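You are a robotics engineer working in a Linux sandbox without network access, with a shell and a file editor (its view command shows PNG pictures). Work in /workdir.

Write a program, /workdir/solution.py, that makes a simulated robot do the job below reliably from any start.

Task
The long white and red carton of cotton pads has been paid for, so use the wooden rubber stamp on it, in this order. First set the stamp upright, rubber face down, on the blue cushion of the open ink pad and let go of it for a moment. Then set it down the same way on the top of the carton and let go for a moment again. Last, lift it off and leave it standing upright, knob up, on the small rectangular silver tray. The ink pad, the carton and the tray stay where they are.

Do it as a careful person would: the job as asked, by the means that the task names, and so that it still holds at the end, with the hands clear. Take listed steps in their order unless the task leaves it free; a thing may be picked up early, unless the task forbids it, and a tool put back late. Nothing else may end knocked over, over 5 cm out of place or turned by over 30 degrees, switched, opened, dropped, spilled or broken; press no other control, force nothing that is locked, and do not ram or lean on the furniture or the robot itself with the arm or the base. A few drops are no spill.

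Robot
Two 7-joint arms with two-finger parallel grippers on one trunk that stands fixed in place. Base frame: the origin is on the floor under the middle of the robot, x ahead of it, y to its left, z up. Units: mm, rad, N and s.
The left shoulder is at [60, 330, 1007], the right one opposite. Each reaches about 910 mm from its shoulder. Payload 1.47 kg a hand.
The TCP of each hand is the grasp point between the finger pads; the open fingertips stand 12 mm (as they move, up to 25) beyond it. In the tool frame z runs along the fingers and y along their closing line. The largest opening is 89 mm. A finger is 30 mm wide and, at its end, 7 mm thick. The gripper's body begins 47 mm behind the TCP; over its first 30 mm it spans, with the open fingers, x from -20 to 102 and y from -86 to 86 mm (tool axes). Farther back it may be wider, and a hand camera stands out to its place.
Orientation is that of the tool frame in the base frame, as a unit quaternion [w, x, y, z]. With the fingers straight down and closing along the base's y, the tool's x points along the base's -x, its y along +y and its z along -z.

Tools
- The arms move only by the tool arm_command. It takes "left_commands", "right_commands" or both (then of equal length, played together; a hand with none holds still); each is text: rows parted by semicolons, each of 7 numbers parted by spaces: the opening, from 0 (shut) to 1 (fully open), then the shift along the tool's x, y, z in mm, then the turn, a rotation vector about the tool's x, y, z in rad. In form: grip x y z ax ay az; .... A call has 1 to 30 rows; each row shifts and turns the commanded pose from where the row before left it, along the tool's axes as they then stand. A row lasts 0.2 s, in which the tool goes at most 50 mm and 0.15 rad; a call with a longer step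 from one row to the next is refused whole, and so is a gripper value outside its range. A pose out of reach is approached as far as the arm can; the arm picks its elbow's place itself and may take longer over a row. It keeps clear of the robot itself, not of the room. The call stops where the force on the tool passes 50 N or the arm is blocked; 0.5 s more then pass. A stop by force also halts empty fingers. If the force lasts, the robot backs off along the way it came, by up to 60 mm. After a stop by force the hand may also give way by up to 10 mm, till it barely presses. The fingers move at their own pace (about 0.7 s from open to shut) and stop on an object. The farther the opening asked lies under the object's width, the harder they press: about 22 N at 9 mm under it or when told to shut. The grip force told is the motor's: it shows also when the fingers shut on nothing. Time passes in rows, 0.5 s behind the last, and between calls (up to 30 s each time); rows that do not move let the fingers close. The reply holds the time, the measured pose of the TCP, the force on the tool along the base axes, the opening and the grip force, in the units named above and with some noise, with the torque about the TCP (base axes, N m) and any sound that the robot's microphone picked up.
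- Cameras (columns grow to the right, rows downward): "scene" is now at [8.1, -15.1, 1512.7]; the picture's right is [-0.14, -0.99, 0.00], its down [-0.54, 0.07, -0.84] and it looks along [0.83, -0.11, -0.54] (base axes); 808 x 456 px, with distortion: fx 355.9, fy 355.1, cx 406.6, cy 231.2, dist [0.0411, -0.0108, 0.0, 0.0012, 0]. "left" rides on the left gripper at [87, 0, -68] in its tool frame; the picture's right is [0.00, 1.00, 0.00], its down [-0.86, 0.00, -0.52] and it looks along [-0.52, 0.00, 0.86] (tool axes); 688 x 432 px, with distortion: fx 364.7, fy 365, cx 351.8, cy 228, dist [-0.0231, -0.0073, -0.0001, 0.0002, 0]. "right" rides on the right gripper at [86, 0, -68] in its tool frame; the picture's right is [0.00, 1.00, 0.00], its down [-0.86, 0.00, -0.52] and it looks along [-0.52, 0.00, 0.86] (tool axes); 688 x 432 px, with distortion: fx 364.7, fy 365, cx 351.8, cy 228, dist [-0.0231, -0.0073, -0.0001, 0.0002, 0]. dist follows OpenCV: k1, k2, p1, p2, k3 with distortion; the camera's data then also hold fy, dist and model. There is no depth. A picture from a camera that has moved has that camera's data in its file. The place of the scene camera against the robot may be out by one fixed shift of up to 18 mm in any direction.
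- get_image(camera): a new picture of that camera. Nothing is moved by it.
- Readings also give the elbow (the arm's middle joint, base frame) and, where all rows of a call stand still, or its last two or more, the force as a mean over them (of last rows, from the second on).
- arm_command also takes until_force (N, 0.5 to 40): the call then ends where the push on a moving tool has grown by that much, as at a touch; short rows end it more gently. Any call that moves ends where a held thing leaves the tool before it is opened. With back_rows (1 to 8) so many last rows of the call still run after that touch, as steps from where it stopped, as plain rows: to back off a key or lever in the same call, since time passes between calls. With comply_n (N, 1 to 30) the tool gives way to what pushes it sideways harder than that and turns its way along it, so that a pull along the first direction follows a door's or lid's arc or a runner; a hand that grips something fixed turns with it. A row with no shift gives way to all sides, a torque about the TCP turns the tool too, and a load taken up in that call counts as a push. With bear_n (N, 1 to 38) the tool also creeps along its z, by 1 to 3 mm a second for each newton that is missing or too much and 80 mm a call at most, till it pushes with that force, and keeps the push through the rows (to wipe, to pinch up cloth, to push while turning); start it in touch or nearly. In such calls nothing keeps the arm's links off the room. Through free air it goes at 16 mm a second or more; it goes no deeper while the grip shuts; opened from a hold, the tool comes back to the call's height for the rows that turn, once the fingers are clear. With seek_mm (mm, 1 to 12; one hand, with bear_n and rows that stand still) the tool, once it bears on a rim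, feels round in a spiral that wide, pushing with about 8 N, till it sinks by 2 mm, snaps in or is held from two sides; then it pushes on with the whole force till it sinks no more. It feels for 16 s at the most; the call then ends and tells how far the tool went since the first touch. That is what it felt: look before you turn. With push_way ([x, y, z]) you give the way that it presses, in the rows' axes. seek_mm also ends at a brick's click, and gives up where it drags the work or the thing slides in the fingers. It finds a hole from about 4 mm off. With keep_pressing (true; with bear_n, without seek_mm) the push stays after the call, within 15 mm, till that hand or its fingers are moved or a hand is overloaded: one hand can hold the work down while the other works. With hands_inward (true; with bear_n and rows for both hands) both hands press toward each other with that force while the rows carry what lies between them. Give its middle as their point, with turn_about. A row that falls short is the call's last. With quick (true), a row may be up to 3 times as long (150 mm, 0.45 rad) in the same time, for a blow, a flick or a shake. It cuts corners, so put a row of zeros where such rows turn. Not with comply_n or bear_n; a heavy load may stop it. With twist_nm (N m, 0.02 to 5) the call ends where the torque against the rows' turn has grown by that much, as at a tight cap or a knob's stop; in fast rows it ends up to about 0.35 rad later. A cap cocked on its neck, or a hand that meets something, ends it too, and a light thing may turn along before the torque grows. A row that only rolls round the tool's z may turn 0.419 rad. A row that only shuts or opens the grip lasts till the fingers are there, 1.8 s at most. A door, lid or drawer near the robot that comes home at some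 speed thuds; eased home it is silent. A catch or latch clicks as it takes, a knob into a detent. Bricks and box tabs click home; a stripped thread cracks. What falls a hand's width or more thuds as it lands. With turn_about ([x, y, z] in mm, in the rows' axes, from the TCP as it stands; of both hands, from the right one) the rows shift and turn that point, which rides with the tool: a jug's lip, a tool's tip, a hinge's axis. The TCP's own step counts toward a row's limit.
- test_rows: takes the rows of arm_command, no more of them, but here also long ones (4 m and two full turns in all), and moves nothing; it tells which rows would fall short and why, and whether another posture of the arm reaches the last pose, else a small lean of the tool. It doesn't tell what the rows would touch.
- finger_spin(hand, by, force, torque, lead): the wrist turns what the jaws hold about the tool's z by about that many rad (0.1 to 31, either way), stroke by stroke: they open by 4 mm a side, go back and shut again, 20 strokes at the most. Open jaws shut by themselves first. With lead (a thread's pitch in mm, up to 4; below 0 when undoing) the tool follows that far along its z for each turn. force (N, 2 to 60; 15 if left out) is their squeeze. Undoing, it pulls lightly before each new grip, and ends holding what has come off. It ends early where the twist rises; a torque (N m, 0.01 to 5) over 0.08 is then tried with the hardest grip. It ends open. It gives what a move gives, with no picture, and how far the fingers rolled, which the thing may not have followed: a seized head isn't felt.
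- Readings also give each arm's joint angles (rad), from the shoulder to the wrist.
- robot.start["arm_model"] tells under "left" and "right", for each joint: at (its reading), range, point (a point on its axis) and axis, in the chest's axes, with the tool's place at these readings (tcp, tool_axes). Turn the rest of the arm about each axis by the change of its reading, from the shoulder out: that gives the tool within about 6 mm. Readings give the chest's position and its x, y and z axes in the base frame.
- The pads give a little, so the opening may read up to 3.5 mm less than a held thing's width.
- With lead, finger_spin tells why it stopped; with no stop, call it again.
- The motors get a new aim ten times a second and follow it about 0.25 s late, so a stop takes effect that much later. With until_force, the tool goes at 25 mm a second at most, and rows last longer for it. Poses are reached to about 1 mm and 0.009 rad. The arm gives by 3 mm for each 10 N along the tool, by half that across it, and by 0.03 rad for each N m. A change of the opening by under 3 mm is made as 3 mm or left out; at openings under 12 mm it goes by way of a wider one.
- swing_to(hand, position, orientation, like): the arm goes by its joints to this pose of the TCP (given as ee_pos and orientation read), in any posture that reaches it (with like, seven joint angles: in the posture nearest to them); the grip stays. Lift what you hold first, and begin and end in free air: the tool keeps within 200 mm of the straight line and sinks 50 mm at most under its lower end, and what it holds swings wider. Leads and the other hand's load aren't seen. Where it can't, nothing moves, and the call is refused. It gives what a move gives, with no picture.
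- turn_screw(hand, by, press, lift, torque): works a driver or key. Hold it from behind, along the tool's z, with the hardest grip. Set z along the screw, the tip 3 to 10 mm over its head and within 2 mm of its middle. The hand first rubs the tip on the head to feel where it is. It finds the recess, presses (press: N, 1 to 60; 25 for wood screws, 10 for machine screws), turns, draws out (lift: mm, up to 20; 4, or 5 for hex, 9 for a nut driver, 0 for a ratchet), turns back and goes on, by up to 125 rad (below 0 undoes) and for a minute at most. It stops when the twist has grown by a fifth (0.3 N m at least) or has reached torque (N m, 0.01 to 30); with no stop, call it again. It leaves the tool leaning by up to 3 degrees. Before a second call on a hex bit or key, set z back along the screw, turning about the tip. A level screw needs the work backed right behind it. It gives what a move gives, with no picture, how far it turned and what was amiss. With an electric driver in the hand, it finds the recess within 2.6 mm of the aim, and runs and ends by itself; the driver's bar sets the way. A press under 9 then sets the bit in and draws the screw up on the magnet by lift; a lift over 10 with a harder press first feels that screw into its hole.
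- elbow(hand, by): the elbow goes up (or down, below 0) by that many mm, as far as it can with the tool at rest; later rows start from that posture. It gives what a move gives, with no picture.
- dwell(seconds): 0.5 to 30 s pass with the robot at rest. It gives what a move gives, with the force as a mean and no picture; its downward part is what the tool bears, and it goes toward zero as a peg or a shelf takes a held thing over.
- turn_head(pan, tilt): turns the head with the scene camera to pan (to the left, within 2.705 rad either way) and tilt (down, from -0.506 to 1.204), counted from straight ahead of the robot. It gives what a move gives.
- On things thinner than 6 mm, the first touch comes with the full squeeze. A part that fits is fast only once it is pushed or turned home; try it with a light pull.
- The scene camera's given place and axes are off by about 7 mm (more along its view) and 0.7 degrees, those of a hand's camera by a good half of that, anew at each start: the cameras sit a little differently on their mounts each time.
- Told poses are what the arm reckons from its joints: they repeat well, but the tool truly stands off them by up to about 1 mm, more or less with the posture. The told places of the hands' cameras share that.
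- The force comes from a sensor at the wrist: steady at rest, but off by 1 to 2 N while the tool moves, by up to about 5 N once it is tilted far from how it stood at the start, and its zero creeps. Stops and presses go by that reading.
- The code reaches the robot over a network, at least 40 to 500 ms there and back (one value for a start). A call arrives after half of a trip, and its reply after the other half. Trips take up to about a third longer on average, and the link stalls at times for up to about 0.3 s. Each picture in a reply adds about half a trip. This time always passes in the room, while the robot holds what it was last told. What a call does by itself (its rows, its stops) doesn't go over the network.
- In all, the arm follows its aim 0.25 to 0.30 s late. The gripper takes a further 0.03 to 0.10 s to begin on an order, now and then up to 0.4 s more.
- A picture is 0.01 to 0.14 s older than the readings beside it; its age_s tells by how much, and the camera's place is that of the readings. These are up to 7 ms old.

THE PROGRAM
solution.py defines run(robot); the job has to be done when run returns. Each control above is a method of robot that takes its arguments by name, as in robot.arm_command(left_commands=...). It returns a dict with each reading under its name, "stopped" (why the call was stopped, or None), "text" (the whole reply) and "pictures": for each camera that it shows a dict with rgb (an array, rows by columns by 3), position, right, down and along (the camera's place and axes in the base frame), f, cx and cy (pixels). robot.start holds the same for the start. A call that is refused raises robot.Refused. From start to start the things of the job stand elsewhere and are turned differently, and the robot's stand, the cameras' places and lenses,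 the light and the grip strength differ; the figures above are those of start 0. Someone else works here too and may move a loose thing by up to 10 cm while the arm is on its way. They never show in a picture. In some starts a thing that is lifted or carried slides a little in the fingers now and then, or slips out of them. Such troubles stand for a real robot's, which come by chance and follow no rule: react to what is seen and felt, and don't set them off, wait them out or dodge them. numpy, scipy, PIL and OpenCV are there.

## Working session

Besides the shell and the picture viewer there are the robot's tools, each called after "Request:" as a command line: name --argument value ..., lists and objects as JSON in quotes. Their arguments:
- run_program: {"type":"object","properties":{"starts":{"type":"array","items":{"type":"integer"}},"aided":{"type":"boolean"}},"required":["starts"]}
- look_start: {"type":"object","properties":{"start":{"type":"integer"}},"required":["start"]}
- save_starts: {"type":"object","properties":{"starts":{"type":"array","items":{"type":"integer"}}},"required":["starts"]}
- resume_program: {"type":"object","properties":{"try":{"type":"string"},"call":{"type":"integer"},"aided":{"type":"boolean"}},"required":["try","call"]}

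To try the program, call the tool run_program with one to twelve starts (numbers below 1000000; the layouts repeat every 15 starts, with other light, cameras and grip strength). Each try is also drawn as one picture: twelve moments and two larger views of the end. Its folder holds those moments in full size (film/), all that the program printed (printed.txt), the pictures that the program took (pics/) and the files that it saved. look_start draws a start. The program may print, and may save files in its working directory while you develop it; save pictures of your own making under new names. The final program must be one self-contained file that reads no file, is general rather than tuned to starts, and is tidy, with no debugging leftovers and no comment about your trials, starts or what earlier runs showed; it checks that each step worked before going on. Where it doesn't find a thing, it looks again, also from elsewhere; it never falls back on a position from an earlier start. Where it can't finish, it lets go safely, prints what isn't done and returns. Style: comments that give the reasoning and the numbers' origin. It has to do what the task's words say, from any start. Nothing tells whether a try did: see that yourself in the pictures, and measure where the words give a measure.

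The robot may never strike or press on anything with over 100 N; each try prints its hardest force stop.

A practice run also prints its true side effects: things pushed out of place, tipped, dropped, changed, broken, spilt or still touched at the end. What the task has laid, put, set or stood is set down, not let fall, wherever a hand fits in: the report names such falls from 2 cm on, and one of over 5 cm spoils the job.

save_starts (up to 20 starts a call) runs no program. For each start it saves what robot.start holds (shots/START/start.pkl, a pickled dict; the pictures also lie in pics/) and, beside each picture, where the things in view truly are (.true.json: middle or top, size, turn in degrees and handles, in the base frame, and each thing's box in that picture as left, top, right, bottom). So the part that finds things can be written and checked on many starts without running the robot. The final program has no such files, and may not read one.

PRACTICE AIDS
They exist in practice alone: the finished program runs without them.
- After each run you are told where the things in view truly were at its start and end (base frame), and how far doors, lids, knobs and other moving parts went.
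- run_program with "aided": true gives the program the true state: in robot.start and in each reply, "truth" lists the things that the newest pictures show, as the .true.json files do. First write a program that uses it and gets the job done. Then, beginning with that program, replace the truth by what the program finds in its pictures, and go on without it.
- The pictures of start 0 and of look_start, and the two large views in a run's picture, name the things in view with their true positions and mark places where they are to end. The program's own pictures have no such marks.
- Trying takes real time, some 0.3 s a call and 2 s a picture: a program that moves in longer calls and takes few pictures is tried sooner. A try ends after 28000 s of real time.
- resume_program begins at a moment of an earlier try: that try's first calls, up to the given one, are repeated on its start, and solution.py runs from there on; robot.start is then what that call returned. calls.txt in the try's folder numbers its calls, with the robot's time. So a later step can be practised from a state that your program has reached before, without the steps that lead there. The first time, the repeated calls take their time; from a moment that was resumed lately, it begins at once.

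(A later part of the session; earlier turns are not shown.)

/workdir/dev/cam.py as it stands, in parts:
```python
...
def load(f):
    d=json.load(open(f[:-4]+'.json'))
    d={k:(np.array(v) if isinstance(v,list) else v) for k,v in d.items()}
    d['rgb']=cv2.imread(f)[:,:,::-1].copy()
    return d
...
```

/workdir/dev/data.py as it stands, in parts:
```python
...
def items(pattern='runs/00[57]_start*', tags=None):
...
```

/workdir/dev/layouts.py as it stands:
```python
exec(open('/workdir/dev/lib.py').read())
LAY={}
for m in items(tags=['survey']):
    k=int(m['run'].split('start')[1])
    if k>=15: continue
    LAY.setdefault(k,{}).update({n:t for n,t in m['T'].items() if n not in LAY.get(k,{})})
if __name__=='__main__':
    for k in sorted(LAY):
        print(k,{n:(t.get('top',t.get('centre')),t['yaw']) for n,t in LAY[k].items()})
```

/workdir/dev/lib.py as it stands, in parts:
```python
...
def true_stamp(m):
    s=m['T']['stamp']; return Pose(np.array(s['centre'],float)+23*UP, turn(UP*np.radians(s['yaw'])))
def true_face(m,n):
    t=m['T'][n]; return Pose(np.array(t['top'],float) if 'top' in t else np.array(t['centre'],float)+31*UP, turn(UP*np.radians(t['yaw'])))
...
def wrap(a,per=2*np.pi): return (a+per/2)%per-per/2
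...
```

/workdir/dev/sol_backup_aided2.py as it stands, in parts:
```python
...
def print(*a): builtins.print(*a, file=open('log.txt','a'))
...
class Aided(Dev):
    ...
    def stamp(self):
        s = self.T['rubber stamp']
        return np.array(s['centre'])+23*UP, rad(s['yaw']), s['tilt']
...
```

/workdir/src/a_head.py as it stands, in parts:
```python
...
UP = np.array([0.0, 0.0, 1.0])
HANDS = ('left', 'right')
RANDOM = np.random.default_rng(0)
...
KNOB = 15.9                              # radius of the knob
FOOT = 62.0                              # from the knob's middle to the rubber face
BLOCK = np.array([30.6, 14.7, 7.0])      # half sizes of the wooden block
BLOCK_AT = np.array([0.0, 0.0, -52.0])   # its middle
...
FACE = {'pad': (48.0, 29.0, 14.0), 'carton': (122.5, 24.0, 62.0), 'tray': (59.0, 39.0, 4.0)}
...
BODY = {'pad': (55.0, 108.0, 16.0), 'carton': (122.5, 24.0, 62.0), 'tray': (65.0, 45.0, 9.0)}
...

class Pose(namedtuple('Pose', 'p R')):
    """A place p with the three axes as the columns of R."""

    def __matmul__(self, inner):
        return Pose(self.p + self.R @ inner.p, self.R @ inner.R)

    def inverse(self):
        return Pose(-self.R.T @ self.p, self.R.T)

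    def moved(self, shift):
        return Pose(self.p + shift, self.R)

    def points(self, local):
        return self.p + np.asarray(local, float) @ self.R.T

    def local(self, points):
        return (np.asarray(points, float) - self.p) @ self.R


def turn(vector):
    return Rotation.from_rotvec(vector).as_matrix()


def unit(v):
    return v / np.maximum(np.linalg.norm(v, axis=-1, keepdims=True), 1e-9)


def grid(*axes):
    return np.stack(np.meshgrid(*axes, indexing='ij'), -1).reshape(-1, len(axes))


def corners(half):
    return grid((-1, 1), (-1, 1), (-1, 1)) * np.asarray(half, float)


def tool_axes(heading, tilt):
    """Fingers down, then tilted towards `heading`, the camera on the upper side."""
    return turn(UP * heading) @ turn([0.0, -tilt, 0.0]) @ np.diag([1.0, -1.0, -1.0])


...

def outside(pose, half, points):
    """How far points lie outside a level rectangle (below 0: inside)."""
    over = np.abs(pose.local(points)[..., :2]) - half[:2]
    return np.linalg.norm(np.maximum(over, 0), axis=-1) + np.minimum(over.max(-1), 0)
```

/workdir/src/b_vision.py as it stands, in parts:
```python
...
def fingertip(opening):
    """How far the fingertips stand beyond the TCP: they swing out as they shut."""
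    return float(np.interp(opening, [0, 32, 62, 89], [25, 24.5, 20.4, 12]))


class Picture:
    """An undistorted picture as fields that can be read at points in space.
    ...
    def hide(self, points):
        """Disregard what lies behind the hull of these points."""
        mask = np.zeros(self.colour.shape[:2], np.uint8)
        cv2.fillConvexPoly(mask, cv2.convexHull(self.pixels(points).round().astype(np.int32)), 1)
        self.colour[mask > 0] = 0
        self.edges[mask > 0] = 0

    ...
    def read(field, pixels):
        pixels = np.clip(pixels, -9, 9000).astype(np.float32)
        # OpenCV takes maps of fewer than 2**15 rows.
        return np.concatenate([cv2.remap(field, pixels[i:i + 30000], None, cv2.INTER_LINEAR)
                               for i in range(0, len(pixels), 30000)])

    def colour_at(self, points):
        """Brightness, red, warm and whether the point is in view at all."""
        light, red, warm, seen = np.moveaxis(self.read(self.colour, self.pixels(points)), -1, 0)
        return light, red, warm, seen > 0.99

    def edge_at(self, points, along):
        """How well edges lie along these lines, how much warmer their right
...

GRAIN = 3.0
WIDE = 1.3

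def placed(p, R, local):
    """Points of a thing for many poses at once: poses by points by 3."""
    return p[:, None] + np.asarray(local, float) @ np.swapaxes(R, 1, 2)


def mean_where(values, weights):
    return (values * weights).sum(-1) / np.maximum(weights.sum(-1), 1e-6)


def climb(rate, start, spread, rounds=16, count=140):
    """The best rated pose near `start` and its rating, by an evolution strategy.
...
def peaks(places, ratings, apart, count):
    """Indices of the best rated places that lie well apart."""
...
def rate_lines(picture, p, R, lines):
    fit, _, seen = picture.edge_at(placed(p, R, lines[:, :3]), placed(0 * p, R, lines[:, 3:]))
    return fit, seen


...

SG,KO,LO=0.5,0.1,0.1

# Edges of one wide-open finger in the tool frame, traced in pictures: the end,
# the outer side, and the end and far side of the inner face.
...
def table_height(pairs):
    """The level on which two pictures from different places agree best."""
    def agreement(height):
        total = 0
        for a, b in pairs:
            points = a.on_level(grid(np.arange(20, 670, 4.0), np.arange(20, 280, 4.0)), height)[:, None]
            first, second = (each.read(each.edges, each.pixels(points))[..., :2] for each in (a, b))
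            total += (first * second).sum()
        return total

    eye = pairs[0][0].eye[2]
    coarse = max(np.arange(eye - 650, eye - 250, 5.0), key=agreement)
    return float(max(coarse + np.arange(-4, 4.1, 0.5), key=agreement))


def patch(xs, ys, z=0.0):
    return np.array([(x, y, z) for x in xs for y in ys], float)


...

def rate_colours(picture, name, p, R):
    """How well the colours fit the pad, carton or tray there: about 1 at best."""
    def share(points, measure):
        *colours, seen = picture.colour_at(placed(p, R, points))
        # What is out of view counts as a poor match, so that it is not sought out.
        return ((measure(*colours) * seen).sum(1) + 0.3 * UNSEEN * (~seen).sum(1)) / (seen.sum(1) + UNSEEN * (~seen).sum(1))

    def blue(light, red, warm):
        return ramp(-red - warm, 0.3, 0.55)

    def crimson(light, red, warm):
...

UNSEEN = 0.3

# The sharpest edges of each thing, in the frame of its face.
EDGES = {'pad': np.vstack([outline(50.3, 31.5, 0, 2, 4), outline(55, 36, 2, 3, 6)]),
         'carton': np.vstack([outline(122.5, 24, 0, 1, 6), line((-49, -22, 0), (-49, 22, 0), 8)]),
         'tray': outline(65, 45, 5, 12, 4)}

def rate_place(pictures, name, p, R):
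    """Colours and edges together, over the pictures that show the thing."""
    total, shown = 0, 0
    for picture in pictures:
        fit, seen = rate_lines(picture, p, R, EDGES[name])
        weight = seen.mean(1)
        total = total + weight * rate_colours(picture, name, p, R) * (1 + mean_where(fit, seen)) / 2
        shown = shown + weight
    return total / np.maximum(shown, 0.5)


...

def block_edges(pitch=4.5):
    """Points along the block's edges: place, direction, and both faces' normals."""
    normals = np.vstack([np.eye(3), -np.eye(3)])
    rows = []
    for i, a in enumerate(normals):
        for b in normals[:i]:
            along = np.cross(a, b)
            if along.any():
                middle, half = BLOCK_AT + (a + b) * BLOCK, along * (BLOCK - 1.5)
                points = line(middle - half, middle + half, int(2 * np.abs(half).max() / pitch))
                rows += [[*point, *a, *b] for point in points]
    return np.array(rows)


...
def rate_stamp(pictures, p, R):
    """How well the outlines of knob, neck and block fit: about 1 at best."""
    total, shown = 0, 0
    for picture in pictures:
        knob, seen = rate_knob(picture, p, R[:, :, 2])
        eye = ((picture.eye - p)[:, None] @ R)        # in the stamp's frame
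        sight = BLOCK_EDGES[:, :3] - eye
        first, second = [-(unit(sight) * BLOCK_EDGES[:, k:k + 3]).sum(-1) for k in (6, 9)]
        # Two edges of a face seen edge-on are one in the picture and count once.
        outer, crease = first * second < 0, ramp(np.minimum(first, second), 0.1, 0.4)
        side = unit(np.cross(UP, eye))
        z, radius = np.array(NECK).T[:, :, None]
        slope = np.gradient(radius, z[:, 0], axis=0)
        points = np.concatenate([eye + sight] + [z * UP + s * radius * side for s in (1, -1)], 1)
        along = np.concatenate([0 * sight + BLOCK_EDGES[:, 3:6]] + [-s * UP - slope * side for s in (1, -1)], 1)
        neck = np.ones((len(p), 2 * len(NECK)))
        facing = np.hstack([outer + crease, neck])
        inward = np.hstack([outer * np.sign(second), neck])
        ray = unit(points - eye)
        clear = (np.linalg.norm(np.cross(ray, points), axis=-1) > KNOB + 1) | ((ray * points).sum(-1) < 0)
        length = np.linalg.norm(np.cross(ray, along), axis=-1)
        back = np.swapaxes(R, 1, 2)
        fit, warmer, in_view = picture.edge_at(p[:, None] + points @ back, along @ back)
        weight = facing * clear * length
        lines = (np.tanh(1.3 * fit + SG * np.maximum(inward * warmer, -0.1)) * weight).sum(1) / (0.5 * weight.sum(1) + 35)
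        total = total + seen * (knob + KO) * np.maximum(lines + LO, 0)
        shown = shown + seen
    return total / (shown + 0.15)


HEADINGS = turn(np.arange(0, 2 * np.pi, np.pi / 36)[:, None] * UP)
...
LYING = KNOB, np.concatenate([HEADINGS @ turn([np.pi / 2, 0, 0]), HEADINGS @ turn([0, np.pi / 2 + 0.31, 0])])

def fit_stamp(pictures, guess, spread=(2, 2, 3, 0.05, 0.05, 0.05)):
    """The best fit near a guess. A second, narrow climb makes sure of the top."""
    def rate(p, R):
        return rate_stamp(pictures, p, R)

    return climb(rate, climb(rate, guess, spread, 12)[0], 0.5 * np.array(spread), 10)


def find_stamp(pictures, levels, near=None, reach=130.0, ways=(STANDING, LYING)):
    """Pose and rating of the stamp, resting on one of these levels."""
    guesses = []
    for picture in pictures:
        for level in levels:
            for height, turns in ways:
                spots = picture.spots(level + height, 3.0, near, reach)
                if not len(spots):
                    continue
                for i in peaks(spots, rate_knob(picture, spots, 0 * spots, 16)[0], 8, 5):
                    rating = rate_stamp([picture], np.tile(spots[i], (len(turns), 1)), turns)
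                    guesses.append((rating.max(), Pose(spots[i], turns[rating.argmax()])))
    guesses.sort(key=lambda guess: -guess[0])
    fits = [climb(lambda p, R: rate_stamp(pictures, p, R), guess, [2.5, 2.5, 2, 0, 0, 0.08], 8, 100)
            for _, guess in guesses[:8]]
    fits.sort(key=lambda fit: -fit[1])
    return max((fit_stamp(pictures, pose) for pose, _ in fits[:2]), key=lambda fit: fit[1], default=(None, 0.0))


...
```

```bash
cd /workdir; cp -r src dev/src_backup1
python3 - <<'E'
import re
a=open('src/a_head.py').read()
old=a[a.index("class Pose("):a.index("def turn(")]
new='''class Pose(namedtuple('Pose', 'p R')):
    """A place p with the three axes as the columns of R, or an array of such."""

    def __matmul__(self, inner):
        return Pose(self.p + (self.R @ inner.p[..., None])[..., 0], self.R @ inner.R)

    def at(self, index):
        return Pose(self.p[index], self.R[index])

    def inverse(self):
        return Pose(-self.R.T @ self.p, self.R.T)

    def moved(self, shift):
        return Pose(self.p + shift, self.R)

    def points(self, local):
        return self.p + np.asarray(local, float) @ self.R.T

    def local(self, points):
        return (np.asarray(points, float) - self.p) @ self.R


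'''
a=a.replace(old,new)
old=a[a.index("def tool_axes("):a.index("def outside(")]
new='''def wrap(angle):
    return (angle + np.pi) % (2 * np.pi) - np.pi


def angle_between(a, b):
    return float(Rotation.from_matrix(a.R.T @ b.R).magnitude())


def tool_axes(heading, tilt):
    """Fingers down, then tilted towards `heading`, the camera on the upper side."""
    heading, tilt = np.asarray(heading)[..., None], np.asarray(tilt)[..., None]
    return turn(heading * UP) @ turn(tilt * [0.0, -1.0, 0.0]) @ np.diag([1.0, -1.0, -1.0])


def heading_of(tool):
    return np.arctan2(tool.R[..., 0, 1], -tool.R[..., 1, 1])


def tilt_of(tool):
    return np.arccos(np.clip(-tool.R[..., 2, 2], -1, 1))


def upright(stamp):
    """Within 8 degrees, which is twice what a fit may be off."""
    return stamp.R[2, 2] > np.cos(0.14)


'''
a=a.replace(old,new)
open('src/a_head.py','w').write(a)

b=open('src/b_vision.py').read()
for s in ("\nGRAIN = 3.0\nWIDE = 1.3\n","\nSG,KO,LO=0.5,0.1,0.1\n","\nUNSEEN = 0.3\n","ZS=3\n"):
    assert s in b; b=b.replace(s,'\n' if s[0]=='\n' else '')
b=b.replace("GRAIN *","3 *").replace("WIDE *","1.3 *")
b=b.replace('''        lines = (np.tanh(1.3 * fit + SG * np.maximum(inward * warmer, -0.1)) * weight).sum(1) / (0.5 * weight.sum(1) + 35)
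        total = total + seen * (knob + KO) * np.maximum(lines + LO, 0)
''','''        fit = np.tanh(1.3 * fit + 0.5 * np.maximum(inward * warmer, -0.1))
        # Between a sum and a mean, so that neither much nor little outline is favoured.
        lines = (fit * weight).sum(1) / (0.5 * weight.sum(1) + 35)
        total = total + seen * (knob + 0.1) * np.maximum(lines + 0.1, 0)
''').replace("fit, warmer, in_view = picture.edge_at(p[:, None]","fit, warmer, _ = picture.edge_at(p[:, None]")
b=b.replace('''def rate_colours(picture, name, p, R):
    """How well the colours fit the pad, carton or tray there: about 1 at best."""
''','''def rate_colours(picture, name, p, R, trust):
    """How well the colours fit the pad, carton or tray there: about 1 at best.

    What is out of view has a small say, and counts as a match of `trust`.
    """
''').replace('''        # What is out of view counts as a poor match, so that it is not sought out.
        return ((measure(*colours) * seen).sum(1) + 0.3 * UNSEEN * (~seen).sum(1)) / (seen.sum(1) + UNSEEN * (~seen).sum(1))
''','''        return mean_where(np.where(seen, measure(*colours), trust), np.where(seen, 1.0, 0.3))
''')
old=b[b.index("def rate_place("):b.index("def block_edges(")]
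new='''def fit_place(pictures, name, guess, spread, trust):
    """Fit colours and edges together, over the pictures that show the thing."""
    def rate(p, R):
        total, shown = 0, 0
        for picture in pictures:
            fit, seen = rate_lines(picture, p, R, EDGES[name])
            weight = seen.mean(1)
            total = total + weight * rate_colours(picture, name, p, R, trust) * (1 + mean_where(fit, seen)) / 2
            shown = shown + weight
        return total / np.maximum(shown, 0.4)

    return climb(rate, guess, spread, 12, 100)


def find_place(pictures, name, table, near=None, reach=150.0):
    """Pose and rating of the pad's cushion, the carton's top or the tray's floor.

    With `near`, only the surroundings of that point are searched.
    """
    trust = 0.3     # low, so that what is out of view is not sought out
    height = table + FACE[name][2]
    turns = turn(np.arange(0, 2 * np.pi if name == 'carton' else np.pi, np.pi / 18)[:, None] * UP)
    guesses = []
    for picture in pictures:
        spots = picture.spots(height, 6.0, near, reach)
        spots = spots[np.unique((spots / 8).round(), axis=0, return_index=True)[1]]
        if len(spots):      # bare wood need not be tried
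            spots = spots[picture.colour_at(spots[:, None])[2][:, 0] < 0.3]
        if not len(spots):
            continue
        p, R = np.repeat(spots, len(turns), 0), np.tile(turns, (len(spots), 1, 1))
        rating = rate_colours(picture, name, p, R, trust)
        guesses += [Pose(p[i], R[i]) for i in peaks(p, rating, 25, 3) if rating[i] > 0.3]
    # One picture alone cannot tell the height.
    spread = [5, 5, 3 if len(pictures) > 1 else 0, 0, 0, 0.08]
    return max((fit_place(pictures, name, guess, spread, trust) for guess in guesses),
               key=lambda fit: fit[1], default=(None, 0.0))


'''
b=b.replace(old,new)
old=b[b.index("def fit_stamp("):b.index("def find_stamp(")]
new='''RESTING = np.array([UP, (0, 1, 0), (0, -1, 0), LYING[1][-1, 2], LYING[1][-1, 2] * (-1, 1, 1)])  # up, in its frame


def fit_stamp(pictures, guess):
    """The best fit near a guess. Close to a way in which the stamp rests on a
    level top, it is taken to rest so, which is more exact than the fit."""
    def rate(p, R):
        return rate_stamp(pictures, p, R)

    spread = np.array([2, 2, 3, 0.05, 0.05, 0.05])
    pose, rating = climb(rate, climb(rate, guess, spread, 12)[0], spread / 2, 10)
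    up = pose.R @ RESTING[(RESTING @ pose.R[2]).argmax()]
    if up[2] < np.cos(0.14):
        return pose, rating
    level = Pose(pose.p, Rotation.align_vectors(UP, up)[0].as_matrix() @ pose.R)
    return climb(rate, level, [1, 1, 1.5, 0, 0, 0.03], 8, 100)


'''
b=b.replace(old,new)
b=b.replace("np.arange(eye - 650, eye - 250, 5.0)","np.arange(eye - 650, eye - 250, 3.0)").replace("np.arange(-4, 4.1, 0.5)","np.arange(-3, 3.1, 0.5)")
b=re.sub(r'\n{4,}','\n\n\n',b)
open('src/b_vision.py','w').write(b)
E
cat > src/c_arm.py <<'E'


# -------------------------------------------------------------------- arms

# Openings as shares of the widest, 89 mm. The open hand leaves 15 mm on each
# side of the knob. Asking for 14 mm under the knob's width gives the full grip.
OPEN, ON_KNOB, ON_NECK = 0.7, 0.2, 0.0
STAMP_HULL = np.vstack([BLOCK_AT + corners(BLOCK + [0, 0, 3]), corners([KNOB - 2] * 3)])
# The wrist's last bend lies 247 mm behind the TCP and 76 mm off the tool's axis,
# and gets 649 mm from the shoulder at most (all from the arm's model).
WRIST_BACK, WRIST_ASIDE, WRIST_REACH = 247.0, 76.0, 649.0
LEVEL_TILT = 1.4    # from here on the wrist is turned over, or that bend would hang down to the table


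class Setback(Exception):
    """A step did not work. It is done again from a new look."""


class Arm:
    """One arm with its gripper and camera. Both arms share one dict of readings."""

    def __init__(self, robot, side, readings):
        self.robot, self.side, self.readings = robot, side, readings
        self.outward = 1 if side == 'left' else -1
        chest = Pose(np.array(readings['chest position']), np.array(readings['chest axes']).T)
        model = readings['arm_model'][side]
        self.model_joints, self.limits = np.array(model['at']), np.array(model['range'])
        self.pivots, self.axes = chest.points(model['point']), unit(np.array(model['axis']) @ chest.R.T)
        self.model_tool = chest @ Pose(np.array(model['tcp']), np.array(model['tool_axes']).T)
        self.shoulder = self.pivots[0]
        self.opening = 1.0
        self.mount = np.zeros(3)    # the camera's true place against its told one
        self.load = None            # the held stamp, in the tool's frame

    def reading(self, name):
        return np.array(self.readings[f'{self.side}_{name}'], float)

    @property
    def pose(self):
        return Pose(self.reading('ee_pos'), Rotation.from_quat(np.roll(self.reading('orientation'), -1)).as_matrix())

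    def holds(self):
        """Whether something keeps the fingers apart. The neck is 15 mm thick."""
        return self.reading('grip_width') > max(89 * self.opening + 2, 12) and self.reading('finger_force') > 3

    # Where the arm can go

    def bearing(self, tool):
        return np.arctan2(tool.p[..., 1] - self.shoulder[1], tool.p[..., 0] - self.shoulder[0])

    def roll(self, tool):
        """How far the tool's heading is off the line from the shoulder."""
        return wrap(heading_of(tool) - self.bearing(tool))

    def spare_reach(self, tool):
        fingers = tool.R[..., 2]
        wrist = tool.p - WRIST_BACK * fingers - self.shoulder
        across = np.linalg.norm(np.cross(wrist, fingers), axis=-1)
        return WRIST_REACH - np.hypot((wrist * fingers).sum(-1), across - WRIST_ASIDE)

    def within_reach(self, tool):
        """That pose, drawn towards the shoulder at its height as far as need be."""
        shifts = np.arange(0, 400, 2)[:, None] * unit((self.shoulder - tool.p) * [1, 1, 0])
        return tool.moved(shifts[np.minimum(self.spare_reach(tool.moved(shifts)), 10).argmax()])

    def joints_for(self, goal):
        """Joint angles for a pose with the elbow up, by damped least squares; or None."""
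        bearing, roll = -self.outward * self.bearing(goal), -self.outward * self.roll(goal)
        joints = np.array([bearing, -0.16, 0, 1.9, 0, 0.87, -roll])
        if tilt_of(goal) > LEVEL_TILT:
            side = np.copysign(1, roll)
            joints = np.array([bearing - 0.2 * side, 0.1, 0.1 * side, 2.5, 2.2 * side, 1.1, -2.6 * side])
        for _ in range(80):
            joints = np.clip(joints, self.limits[:, 0] + 0.05, self.limits[:, 1] - 0.05)
            link, pivots, axes = Pose(np.zeros(3), np.eye(3)), [], []
            for pivot, axis, R in zip(self.pivots, self.axes, turn(self.axes * (joints - self.model_joints)[:, None])):
                pivots.append(link.points(pivot))
                axes.append(link.R @ axis)
                link = link @ Pose(pivot - R @ pivot, R)
            tool = link @ self.model_tool
            # 300 mm of shift weigh as much as a radian.
            error = np.r_[(goal.p - tool.p) / 300, Rotation.from_matrix(goal.R @ tool.R.T).as_rotvec()]
            if np.linalg.norm(error) < 2e-3:
                return joints
            effect = np.hstack([np.cross(axes, tool.p - pivots) / 300, axes]).T
            change = effect.T @ np.linalg.solve(effect @ effect.T + 2e-3 * np.eye(6), error)
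            joints = joints + change * 0.3 / max(np.abs(change).max(), 0.3)
        return None

    # Moves

    def call(self, control, **arguments):
        """Run a control, and notice if it has cost the hand its load."""
        try:
            reply = getattr(self.robot, control)(**arguments)
        except self.robot.Refused as why:
            raise Setback(f'The {self.side} arm refused a move: {why}')
        self.readings.update(reply)
        if self.load is not None and not self.holds():
            raise Setback(f'The stamp has slipped out of the {self.side} hand.')
        return reply['stopped']

    def as_commands(self, steps):
        rows = (' '.join(f'{value:.4f}' for value in (self.opening, *step)) for step in steps)
        return {f'{self.side}_commands': '; '.join(rows)}

    def steps_along(self, path, pace):
        """Steps of `pace` mm and 0.12 rad at most, each in the tool's axes of its time."""
        steps = []
        for a, b in zip([self.pose, *path], path):
            twist = Rotation.from_matrix(a.R.T @ b.R).as_rotvec()
            count = int(max(np.linalg.norm(b.p - a.p) / pace, np.linalg.norm(twist) / 0.12)) + 1
            steps += [np.r_[(b.p - a.p) @ a.R @ turn(twist * i / count), twist] / count for i in range(count)]
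        return steps

    def can_follow(self, path):
        steps = self.steps_along(path, 50.0)
        if len(steps) > 30:     # a test takes 30 rows, but also long ones
            return self.can_follow(path[len(path) % 2 == 0::2])
        return f'{self.side} hand would fall short' not in self.robot.test_rows(**self.as_commands(steps))

    def follow(self, path, pace=30.0, **options):
        """Go through these poses in straight lines; tells why if it was stopped."""
        steps = self.steps_along(path, pace)
        for first in range(0, len(steps), 30):
            stopped = self.call('arm_command', **self.as_commands(steps[first:first + 30]), **options)
            if stopped:
                return stopped
        return None

    def go(self, *path, pace=30.0, **options):
        stopped = self.follow(path, pace, **options)
        self.expect(path[-1], stopped)

    def expect(self, goal, stopped):
        """Poses are reached to about 1 mm and 0.01 rad unless something is amiss."""
        if np.linalg.norm(self.pose.p - goal.p) > 5 or angle_between(self.pose, goal) > 0.06:
            raise Setback(f'The {self.side} hand did not arrive: {stopped or "out of reach"}.')

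    def swing(self, goal):
        joints = self.joints_for(goal)
        posture = {} if joints is None else {'like': joints.tolist()}
        orientation = np.roll(Rotation.from_matrix(goal.R).as_quat(), 1).tolist()
        self.expect(goal, self.call('swing_to', hand=self.side, position=goal.p.tolist(),
                                    orientation=orientation, **posture))

    def set_jaws(self, opening):
        self.opening, self.load = opening, None
        self.call('arm_command', **self.as_commands([np.zeros(6)]))

    def bear_down(self, force):
        """Push straight down with this force for a second and a half."""
        self.call('arm_command', **self.as_commands(np.zeros((8, 6))),
                  bear_n=float(force), push_way=(-UP @ self.pose.R).tolist())

    # Sight

    def shot(self):
        return self.robot.get_image(camera=self.side)['pictures'][self.side], self.pose

    def picture(self, shot, tool):
        """That shot, without the fingers and what they hold."""
        picture = Picture(shot, tool.R @ self.mount)
        half, tip = self.reading('grip_width') / 2, fingertip(self.reading('grip_width')) + 1
        finger = [(half - 1.5, tip), (half + 9, tip), (half - 1.5, -25), (half + 20, -25)]
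        for side in (-1, 1):
            picture.hide(tool.points([(x, side * y, z) for x in (-17, 17) for y, z in finger]))
        if self.load is not None:
            hull = (tool @ self.load).points(1.08 * STAMP_HULL)
            picture.hide(hull)
        return picture

    def look(self):
        return self.picture(*self.shot())
E
cat > src/d_plan.py <<'E'


# ---------------------------------------------------------------- planning

HOVER = 34.0        # the carried stamp's height over things: it can slide 30 mm down in the fingers


def ring(radius, z):
    return [(radius * np.cos(a), radius * np.sin(a), z) for a in np.arange(8) * np.pi / 4]


# The open hand in the tool frame: the fingers, the gripper's body as specified
# and the round wrist behind it, and where the wrist's bend may be.
FINGERS = np.array([(x, side * y, z) for x in (-15, 0, 15) for side in (-1, 1)
                    for y, z in ((18, 24), (39, 20), (45, 0), (52, -25))], float)
GRIPPER = np.vstack([grid((-20, 20, 61, 102), np.linspace(-86, 86, 7), (-47, -77))]
                    + [ring(48, z) for z in range(-90, -300, -40)])
BEND = np.array(ring(WRIST_ASIDE + 50, -WRIST_BACK))

# Shifts along a face and turns on it that leave the whole block on it, with
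# 8 mm or more to spare. The tray is wide enough for any turn, if only just.
LEEWAY = {'pad': ((0,), (0, -0.2, 0.2)),
          'carton': ((0, -30, 30, -60, 60), (0,)),
          'tray': ((0, -15, 15), (0, -0.25, 0.25, -0.5, 0.5, -0.8, 0.8))}

# One carry: `grip` is the tool in the stamp's frame, `goal` is where the stamp goes.
Step = namedtuple('Step', 'cost arm grip goal')
NO_STEP = Step(np.inf, None, None, None)


def cheapest(steps):
    return min(steps, key=lambda step: step.cost, default=NO_STEP)


def knob_grips(stamp, headings, tilts, room):
    """Tool poses that close on the knob, across the stamp's axis.

    The knob sits 6 mm above the TCP, which leaves it most room to slide. Where
    the fingers may only go `room` below its middle, it sits nearer to their
    lower corner, equally far from both edges.
    """
    heading, tilt = grid(headings, tilts).T
    R = tool_axes(heading, tilt)
    sin, cos = np.abs(np.sin(tilt)), np.cos(tilt)
    from_side = np.minimum(15 + 6 * sin, room / (sin + cos))
    from_tip = np.minimum(24.5 + 6 * cos, (room - from_side * sin) / cos)
    knob = np.stack([np.sign(tilt) * (from_side - 15), 0 * tilt, 24.5 - from_tip], 1)
    grips = Pose(stamp.p - (R @ knob[..., None])[..., 0], R)
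    return grips.at(np.abs(R[:, :, 1] @ stamp.R[:, 2]) < 0.2)


def resting_grips(stamp):
    """Standing, the fingers may come down to the block. Lying, they stop 2.5 mm
    above what the knob lies on, and tilt both ways to get near to its axis."""
    headings = np.arctan2(stamp.R[1, 2], stamp.R[0, 2]) + np.radians(np.arange(0, 360, 10))
    if stamp.R[2, 2] > 0.8:
        return knob_grips(stamp, headings, np.radians([15, 22, 30, 38, 45, 52]), 41.0)
    return knob_grips(stamp, headings, np.radians([-34, -28, -22, -16, -8, 5, 18, 30, 42]), KNOB - 2.5)


def neck_grips(stamp):
    """Level grips that fit between knob and block, and so leave the knob free."""
    R = tool_axes(np.radians(np.arange(0, 360, 10)), np.radians(88))
    return Pose(stamp.points([0, 0, -28]) - 12 * R[:, :, 2], R)


class Room:
    """What is known of the table and the things on it, and the ways among them."""

    def __init__(self, arms, table):
        self.arms, self.table = arms, table
        self.front = None       # x of the table's front edge
        self.places = {}        # poses of the faces that the stamp is set on
        self.overview = []      # the latest pictures of the whole table
        self.whim = 0.0         # chance added to costs, so that a new attempt differs

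    def gap(self, points):
        """About how far these points are from the table and the things on it."""
        height = points[..., 2] - self.table
        gap = np.maximum(height, self.front - points[..., 0])
        for name, face in self.places.items():
            gap = np.minimum(gap, np.maximum(outside(face, BODY[name], points), height - BODY[name][2]))
        return gap

    def top_near(self, points, reach):
        """The height of the highest thing within `reach` of each point."""
        top = np.zeros(points.shape[:-1])
        for name, face in self.places.items():
            top = np.maximum(top, BODY[name][2] * (outside(face, BODY[name], points) < reach))
        return self.table + top

    def levels(self):
        """Heights that the stamp may rest on. The tray's is as good as the table's."""
        return [self.table + height for height in (0, FACE['pad'][2], FACE['carton'][2])]

    def awkwardness(self, arm, tools):
        """A cost for each tool pose: low with the hand straight, well within reach
        and clear of things, infinite where it cannot be. 1 is worth a radian of roll."""
        reach = np.minimum(arm.spare_reach(tools), arm.spare_reach(tools.moved(HOVER * UP)))
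        cost = np.full(len(reach), np.inf)
        near = (reach > 12) & (tools.R[:, 2, 0] > -0.6)
        tools, reach = tools.at(near), reach[near]
        fingers, gripper, bend = (self.gap(placed(*tools, part)).min(1) for part in (FINGERS, GRIPPER, BEND))
        gripper = np.where(tilt_of(tools) > LEVEL_TILT, gripper, np.minimum(gripper, bend))
        # The pad's box is wider than the pad, so the fingers may seem to be in it.
        possible = (fingers > -15) & (gripper > 5)
        cost[near] = np.where(possible, 0, np.inf) + (
            np.minimum(arm.roll(tools) ** 2, 2 * np.abs(arm.roll(tools))) + tilt_of(tools)
            + 3 * np.abs(tools.R[:, 2, 1]) + np.maximum(60 - reach, 0) / 30
            + (np.maximum(25 - fingers, 0) / 12) ** 2 + (np.maximum(35 - gripper, 0) / 18) ** 2)
        return cost + self.whim * RANDOM.random(len(cost))

    def best_step(self, arm, stamp, picks, goals, goal_costs, held=False):
        """The cheapest pair of a tool pose at the stamp and a goal for it."""
        pick_costs = np.zeros(1) if held else self.awkwardness(arm, picks)
        i, j = grid(np.flatnonzero(np.isfinite(pick_costs)), np.arange(len(goal_costs))).T
        if not len(i):
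            return NO_STEP
        grips = stamp.inverse() @ picks
        puts = goals.at(j) @ grips.at(i)
        costs = pick_costs[i] + goal_costs[j] + self.awkwardness(arm, puts)
        for k in np.argsort(costs)[:12]:
            poses = [puts.at(k)] if held else [puts.at(k), picks.at(i[k])]
            if np.isfinite(costs[k]) and all(arm.joints_for(pose) is not None for pose in poses):
                return Step(costs[k], arm, grips.at(i[k]), goals.at(j[k]))
        return NO_STEP

    def spots(self, name):
        """Poses of the stamp standing on that face, with costs that favour its middle."""
        shift, twist, half_turn = grid(*LEEWAY[name], (0, np.pi)).T
        spots = self.places[name] @ Pose(np.outer(shift, [1, 0, 0]) + FOOT * UP, turn(np.outer(twist + half_turn, UP)))
        # Pressing on an end that overhangs the table would tip the thing.
        overhanging = (shift != 0) & (spots.p[:, 0] < self.front + 35)
        return spots, np.abs(shift) / 60 + 2 * twist ** 2 + np.where(overhanging, np.inf, 0)

    def direct(self, stamp, goals, costs):
        return cheapest(self.best_step(arm, stamp, resting_grips(stamp), goals, costs) for arm in self.arms)

    def receiving(self, arm, stamp, name):
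        """The step that takes the offered stamp from the far side, the fingers
        staying above those of the other hand, which end 13 mm below the knob's middle."""
        headings = -arm.outward * np.radians([60, 70, 80, 90])
        return self.best_step(arm, stamp, knob_grips(stamp, headings, np.radians([38, 45]), 11.5), *self.spots(name))

    def handing_over(self, stamp, name):
        """The step that takes the stamp by its neck and offers it to the other hand,
        between the arms, over the table and higher than the carton."""
        if not upright(stamp):
            return NO_STEP
        steps, picks = [], neck_grips(stamp)
        for giver, taker in (self.arms, self.arms[::-1]):
            offer = Pose(np.array([np.clip(self.front + 120, 620, 680), 50 * taker.outward, self.table + 130]),
                         tool_axes(taker.outward * np.radians(70), np.radians(88)))
            # The offer leans inwards too, and the wrist cannot change sides on the way.
            costs = self.awkwardness(giver, picks) + np.where(giver.roll(picks) * taker.outward > 0.15, 0, np.inf)
            for i in np.argsort(costs)[:5]:
                if np.isfinite(costs[i]) and giver.joints_for(picks.at(i)) is not None:
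                    grip = stamp.inverse() @ picks.at(i)
                    goal = offer @ grip.inverse()
                    steps.append(Step(costs[i] + self.receiving(taker, goal, name).cost, giver, grip, goal))
        return cheapest(steps)

    def free_spots(self):
        """A few places of bare wood, clear of things and towards the middle."""
        spots = patch(self.front + np.arange(70, 200, 15), np.arange(-400, 401, 20), self.table)
        clear = np.min([outside(face, BODY[name], spots) for name, face in self.places.items()], 0)
        around = spots[:, None] + np.array(ring(25, 0) + ring(55, 0))
        bare, views = 0, 0
        for picture in self.overview:
            _, _, warm, seen = picture.colour_at(around)
            bare, views = bare + (seen * (warm > 0.2)).sum(1), views + seen.sum(1)
        free = (clear > 50) & (bare > 0.85 * views)
        rating = np.minimum(clear, 90) - np.abs(spots[:, 1]) / 8 - (spots[:, 0] - self.front) / 10
        return spots[free][peaks(spots[free], rating[free], 80, 5)]

    def table_spots(self, spot, attitude):
        """Poses of the stamp with its knob over that spot, resting in that attitude."""
        up = RESTING[(RESTING @ attitude[2]).argmax()]
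        turns = HEADINGS[::4] @ Rotation.align_vectors(UP, up)[0].as_matrix()
        poses = Pose(np.tile(spot + UP * (FOOT if up[2] > 0 else KNOB), (len(turns), 1)), turns)
        gap = self.gap(placed(*poses, STAMP_HULL) * [1, 1, 0] + UP * (self.table + 1e3) * 0 + UP * (self.table + 0.0))
        return poses, np.zeros(len(turns))
E
cat > dev/t20.py <<'E'
exec(open('/workdir/dev/layouts.py').read().split("if __name__")[0])
FRONT={}
def room_of(k):
    s=pickle.load(open(f'/workdir/shots/{k}/start.pkl','rb'))
    arms=[Arm(None,h,s) for h in HANDS]; r=Room(arms,800.); m={'T':LAY[k]}
    for n in FACE: r.places[n]=true_face(m,n)
    x=min([p.p[0] for p in r.places.values()]+[true_stamp(m).p[0]]); r.front=max(f for f in (491,541,591) if f<x-22)
    return r,true_stamp(m)
def show(s,stamp):
    if s.arm is None: return 'none'
    a,b=stamp@s.grip,s.goal@s.grip
    return f"{s.cost:.1f} {s.arm.side[0]} t{np.degrees(tilt_of(a)):.0f}/{np.degrees(tilt_of(b)):.0f} r{np.degrees(s.arm.roll(a)):.0f}/{np.degrees(s.arm.roll(b)):.0f} m{s.arm.spare_reach(a):.0f}/{s.arm.spare_reach(b):.0f}"
if __name__=='__main__':
  for k in sorted(LAY):
    r,st=room_of(k); t=time.time(); out=[]
    for n in ('pad','carton'):
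        s=r.direct(st,*r.spots(n)); out.append(show(s,st)); st=s.goal
    print(k,r.front,out)
    sp,c=r.spots('carton'); out=[]
    for i in range(0,10,2):
        st=sp.at(i); out.append(f"{r.direct(st,*r.spots('tray')).cost:.1f}|{r.handing_over(st,'tray').cost:.1f}")
    st=sp.at(0); print('    ',out,show(r.direct(st,*r.spots('tray')),st),'HO',show(r.handing_over(st,'tray'),st),f'{time.time()-t:.1f}s')
E
python3 dev/t20.py
```

```text
0 591 ['1.0 r t15/15 r-33/17 m73/65', '0.5 r t15/15 r3/-2 m68/177']
     ['3.6|3.9', '3.6|3.9', '3.6|4.0', '3.6|3.8', '3.6|4.0'] 3.6 r t52/52 r-12/10 m296/20 HO 3.9 r t88/88 r29/38 m304/149 0.7s
1 591 ['0.6 r t15/15 r13/-15 m172/132', '1.4 r t22/22 r42/-18 m137/69']
     ['2.0|4.5', '2.0|4.5', '2.0|4.6', '1.9|4.8', '2.1|4.6'] 2.0 r t45/45 r21/-16 m138/58 HO 4.5 r t88/88 r12/39 m182/149 0.7s
2 491 ['1.5 l t15/15 r42/-34 m194/257', '0.9 r t22/22 r-17/13 m73/106']
     ['1.7|5.7', '1.6|5.7', '1.9|5.7', '1.3|6.0', '2.1|5.7'] 1.7 l t38/38 r4/-25 m66/196 HO 5.7 r t88/88 r12/36 m217/204 0.9s
3 491 ['1.0 r t15/15 r-18/28 m269/257', '1.1 r t15/15 r-34/29 m253/160']
     ['2.8|4.3', '2.7|4.3', '2.8|4.4', '2.6|4.3', '2.9|4.4'] 2.8 r t52/52 r42/-10 m241/61 HO 4.3 r t88/88 r23/36 m305/205 0.8s
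4 591 ['1.3 r t30/30 r-19/11 m221/67', '1.4 r t30/30 r-13/33 m66/177']
     ['4.1|4.8', '4.1|4.7', '4.0|4.8', '4.2|4.9', '3.9|4.1'] 4.1 r t52/52 r-47/16 m200/26 HO 4.8 r t88/88 r14/39 m278/149 0.4s
5 591 ['1.5 r t15/15 r-38/37 m168/128', '1.5 r t15/15 r44/-36 m123/93']
     ['1.0|5.8', '1.0|5.9', '1.0|5.7', '1.1|5.9', '1.0|5.7'] 1.0 r t22/22 r15/8 m132/65 HO 5.8 r t88/88 r35/38 m222/149 0.9s
7 541 ['1.0 l t15/15 r21/-28 m155/165', '1.6 l t30/30 r-26/32 m218/71']
     ['1.2|4.7', '0.9|4.6', '1.4|4.7', '0.6|4.6', '1.7|4.8'] 1.2 l t30/30 r10/-11 m88/214 HO 4.7 r t88/88 r33/38 m294/167 1.2s
8 541 ['0.9 r t15/15 r26/-17 m231/154', '0.6 r t15/15 r16/-11 m154/130']
     ['1.8|4.6', '1.8|4.6', '1.9|4.7', '1.7|4.5', '1.9|4.7'] 1.8 r t30/30 r34/-17 m169/57 HO 4.6 r t88/88 r24/38 m265/167 0.9s
9 491 ['0.6 r t15/15 r-4/12 m125/269', '0.5 r t15/15 r-5/5 m270/134']
     ['inf|5.1', 'inf|5.1', 'inf|5.2', 'inf|5.4', 'inf|4.9'] none HO 5.1 r t88/88 r12/36 m274/204 0.6s
10 541 ['0.5 r t15/15 r2/6 m271/178', '1.5 r t30/30 r-32/23 m216/66']
     ['4.6|3.9', '4.6|3.9', '4.6|4.0', '4.5|3.9', '4.5|4.0'] 4.6 r t52/52 r41/-19 m92/17 HO 3.9 r t88/88 r22/38 m154/167 0.5s
11 591 ['0.6 r t15/15 r8/-17 m214/87', '1.0 r t15/15 r-23/13 m84/62']
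     ['1.4|4.1', '1.4|4.0', '1.4|4.1', '1.5|4.0', '1.4|4.1'] 1.4 r t38/38 r-11/7 m146/74 HO 4.1 r t88/88 r19/38 m201/149 0.8s
12 491 ['0.6 r t15/15 r-9/2 m108/223', '1.1 r t15/15 r32/-28 m213/131']
     ['3.1|5.1', '3.0|5.1', '3.1|4.4', '3.0|5.1', '3.1|4.4'] 3.1 r t52/52 r27/-3 m243/41 HO 5.1 r t88/88 r17/36 m279/205 0.9s
13 541 ['2.6 r t15/15 r55/20 m101/134', '1.3 r t15/15 r-30/39 m129/183']
     ['1.0|5.4', '1.0|5.2', '1.0|5.4', '1.0|4.9', '1.0|5.4'] 1.0 r t22/22 r-9/4 m227/63 HO 5.4 r t88/88 r42/38 m293/167 1.7s
14 491 ['0.5 r t15/15 r-5/4 m160/259', '1.3 r t15/15 r-33/39 m248/205']
     ['1.2|5.0', '1.2|5.0', '1.2|4.9', '1.2|5.0', '1.1|4.9'] 1.2 r t22/22 r-12/8 m248/58 HO 5.0 r t88/88 r18/36 m361/204 1.5s
```

```bash
cd /workdir; python3 - <<'E'
d=open('src/d_plan.py').read()
d=d[:d.index("    def free_spots(self):")]+'''    def elbow_room(self, points):
        """How far points are, seen from above, from the things and the table's edge."""
        return np.min([points[..., 0] - self.front]
                      + [outside(face, BODY[name], points) for name, face in self.places.items()], 0)

    def free_spots(self):
        """A few places of bare wood, clear of things and towards the middle."""
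        spots = patch(self.front + np.arange(55, 200, 15), np.arange(-400, 401, 20), self.table)
        around = spots[:, None] + np.array(ring(25, 0) + ring(50, 0))
        bare, views = 0, 0
        for picture in self.overview:
            _, _, warm, seen = picture.colour_at(around)
            bare, views = bare + (seen * (warm > 0.2)).sum(1), views + seen.sum(1)
        spots = spots[(self.elbow_room(spots) > 50) & (bare >= 0.85 * views)]
        rating = np.minimum(self.elbow_room(spots), 90) - np.abs(spots[:, 1]) / 8 - spots[:, 0] / 10
        return spots[peaks(spots, rating, 80, 5)]

    def resting_at(self, spot, up):
        """Poses of the stamp on that spot of the table with `up` upwards, and their costs."""
        turns = HEADINGS[::4] @ Rotation.align_vectors(UP, up)[0].as_matrix()
        poses = Pose(np.tile(spot + UP * (FOOT if up[2] > 0 else KNOB), (len(turns), 1)), turns)
        return poses, np.where(self.elbow_room(placed(*poses, STAMP_HULL)).min(1) > 15, 0, np.inf)

    def relaying(self, stamp, name):
        """The step to a free spot from which the stamp can go on. It stays on its
        side if it lies, since standing it on the table may leave a mark."""
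        for up in RESTING[[(RESTING @ stamp.R[2]).argmax(), 0]]:
            steps = [self.best_step(arm, stamp, resting_grips(stamp), *self.resting_at(spot, up))
                     for spot in self.free_spots() for arm in self.arms]
            best = cheapest(step._replace(cost=step.cost + self.direct(step.goal, *self.spots(name)).cost)
                            for step in steps if step.arm)
            if np.isfinite(best.cost):
                return best
        return NO_STEP
'''
open('src/d_plan.py','w').write(d)
E
cat > dev/t21.py <<'E'
exec(open('/workdir/dev/t20.py').read().split("if __name__=='__main__':\n  for")[0])
rng=np.random.default_rng(1); import collections
res=collections.Counter()
for k in sorted(LAY):
    r,st0=room_of(k); P=[st0.p]+[r.places[n].p for n in ('pad','carton','tray')]
    for leg,n in enumerate(('pad','carton','tray')):
        for rep in range(3):
            while True:
                a=rng.random(); p=P[leg]*(1-a)+P[leg+1]*a+rng.normal(size=3)*45; p[2]=815.9
                st=Pose(p,LYING[1][rng.integers(72) if rng.random()<.85 else 72+rng.integers(72)])
                if r.elbow_room(st.points(STAMP_HULL)).min()>0: break
            t=time.time(); s=r.direct(st,*r.spots(n)); kind='direct'; s2=None
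            if s.arm is None or s.cost>25:
                s2=r.relaying(st,n); kind='NONE' if s2.arm is None and s.arm is None else 'hard' if s2.arm is None else 'relay up' if upright(s2.goal) else 'relay lying'
            res[kind]+=1
            if kind!='direct' or rep==0 and k<3: print(k,n,p[:2].round(),round(np.degrees(np.arctan2(st.R[1,2],st.R[0,2]))),kind,show(s,st),'|',s2 and show(s2,st),len(r.free_spots()),f'{time.time()-t:.1f}s')
print(res)
E
python3 dev/t21.py
```

```text
0 pad [ 762. -133.] -140 direct 11.0 r t22/68 r-146/36 m67/181 | None 5 0.0s
0 carton [ 693. -228.] 40 direct 5.7 r t5/95 r31/31 m97/302 | None 5 0.0s
0 tray [ 706. -186.] 135 direct 12.4 r t22/68 r122/21 m105/41 | None 5 0.0s
1 pad [ 683. -166.] 165 direct 12.0 r t8/82 r150/65 m105/135 | None 5 0.0s
1 carton [ 695. -230.] -75 direct 7.3 r t5/95 r-84/17 m80/187 | None 5 0.0s
1 tray [ 735. -265.] 170 direct 11.3 r t28/62 r164/-22 m152/91 | None 5 0.0s
2 pad [572.  79.] -170 direct 10.0 l t22/68 r-144/1 m223/389 | None 5 0.0s
2 carton [639.  88.] 180 direct 10.2 r t16/74 r144/-19 m61/223 | None 5 0.0s
2 tray [741. 135.] 85 direct 9.4 l t16/74 r101/-10 m24/251 | None 5 0.0s
2 tray [748.  45.] -145 relay lying none | 22.2 l t18/18 r48/12 m26/170 5 0.1s
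3 pad [ 557. -385.] -75 relay lying none | 17.2 r t30/30 r-59/-7 m275/158 5 0.2s
4 pad [765. -83.] 75 NONE none | none 5 0.1s
9 tray [ 732. -123.] 35 relay lying none | 13.9 r t18/18 r8/-1 m93/76 5 0.3s
10 tray [ 784. -324.] 70 relay lying none | 15.8 r t30/30 r60/3 m54/94 5 0.2s
11 carton [ 779. -170.] -35 NONE none | none 5 0.1s
12 tray [ 727. -437.] -115 NONE none | none 5 0.0s
13 tray [ 603. -298.] -155 NONE none | none 5 0.0s
14 carton [ 636. -297.] -155 NONE none | none 5 0.0s
Counter({'direct': 117, 'NONE': 5, 'relay lying': 4})
```

```bash
cd /workdir; cat > dev/t22.py <<'E'
exec(open('/workdir/dev/t20.py').read().split("if __name__=='__main__':\n  for")[0])
for k,n,p,a in ((4,'pad',(765,-83),75),(11,'carton',(779,-170),-35),(12,'tray',(727,-437),-115),(13,'tray',(603,-298),-155),(14,'carton',(636,-297),-155)):
    r,_=room_of(k)
    R=min(LYING[1][:72],key=lambda R:abs(wrap(np.arctan2(R[1,2],R[0,2])-np.radians(a))))
    st=Pose(np.array([*p,815.9]),R); g=resting_grips(st)
    print(k,'room',r.elbow_room(st.points(STAMP_HULL)).min().round(),r.elbow_room(st.p).round(),r.free_spots()[:,:2].tolist())
    for arm in r.arms:
        c=r.awkwardness(arm,g); print(arm.side,np.isfinite(c).sum(),c.min().round(1),arm.spare_reach(g).max().round(),r.gap(placed(*g,FINGERS)).min(1).max().round(),r.gap(placed(*g,GRIPPER)).min(1).max().round())
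        for spot in r.free_spots():
            s=r.best_step(arm,st,g,*r.resting_at(spot,RESTING[(RESTING@st.R[2]).argmax()]))
            if s.arm: print('   ',show(s,st),'->',show(r.direct(s.goal,*r.spots(n)),s.goal))
E
python3 dev/t22.py
```

```text
4 room 89.0 104.0 [[691.0, -60.0], [781.0, -80.0], [706.0, -140.0], [691.0, -220.0], [781.0, -180.0]]
left 0 inf -36.0 3.0 73.0
right 17 4.7 80.0 3.0 73.0
    8.6 r t30/30 r46/-3 m56/155 -> 8.5 r t5/95 r7/-33 m55/118
    8.6 r t30/30 r46/1 m56/78 -> none
    8.6 r t30/30 r46/4 m56/168 -> 8.2 r t5/95 r14/-33 m68/118
    8.7 r t30/30 r46/-10 m56/199 -> 6.4 r t8/82 r0/-33 m46/125
    8.7 r t30/30 r46/8 m56/103 -> none
11 room -5.0 30.0 [[781.0, 100.0], [661.0, 60.0], [691.0, 320.0], [781.0, 300.0], [706.0, 400.0]]
left 0 inf -0.0 -7.0 20.0
right 15 10.3 106.0 -7.0 20.0
    15.8 r t42/42 r-48/-1 m86/36 -> none
12 room 11.0 28.0 [[681.0, 60.0], [591.0, 140.0], [681.0, -40.0], [681.0, 160.0], [591.0, -280.0]]
left 0 inf -210.0 -15.0 20.0
right 0 inf 104.0 -15.0 20.0
13 room 3.0 21.0 [[731.0, -120.0], [641.0, -220.0], [731.0, 160.0], [731.0, -220.0], [641.0, 340.0]]
left 0 inf -47.0 -21.0 11.0
right 0 inf 327.0 -21.0 11.0
14 room 1.0 20.0 [[681.0, -40.0], [561.0, 60.0], [681.0, -140.0], [591.0, 300.0], [681.0, 300.0]]
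left 0 inf -63.0 -21.0 17.0
right 0 inf 294.0 -21.0 17.0
```

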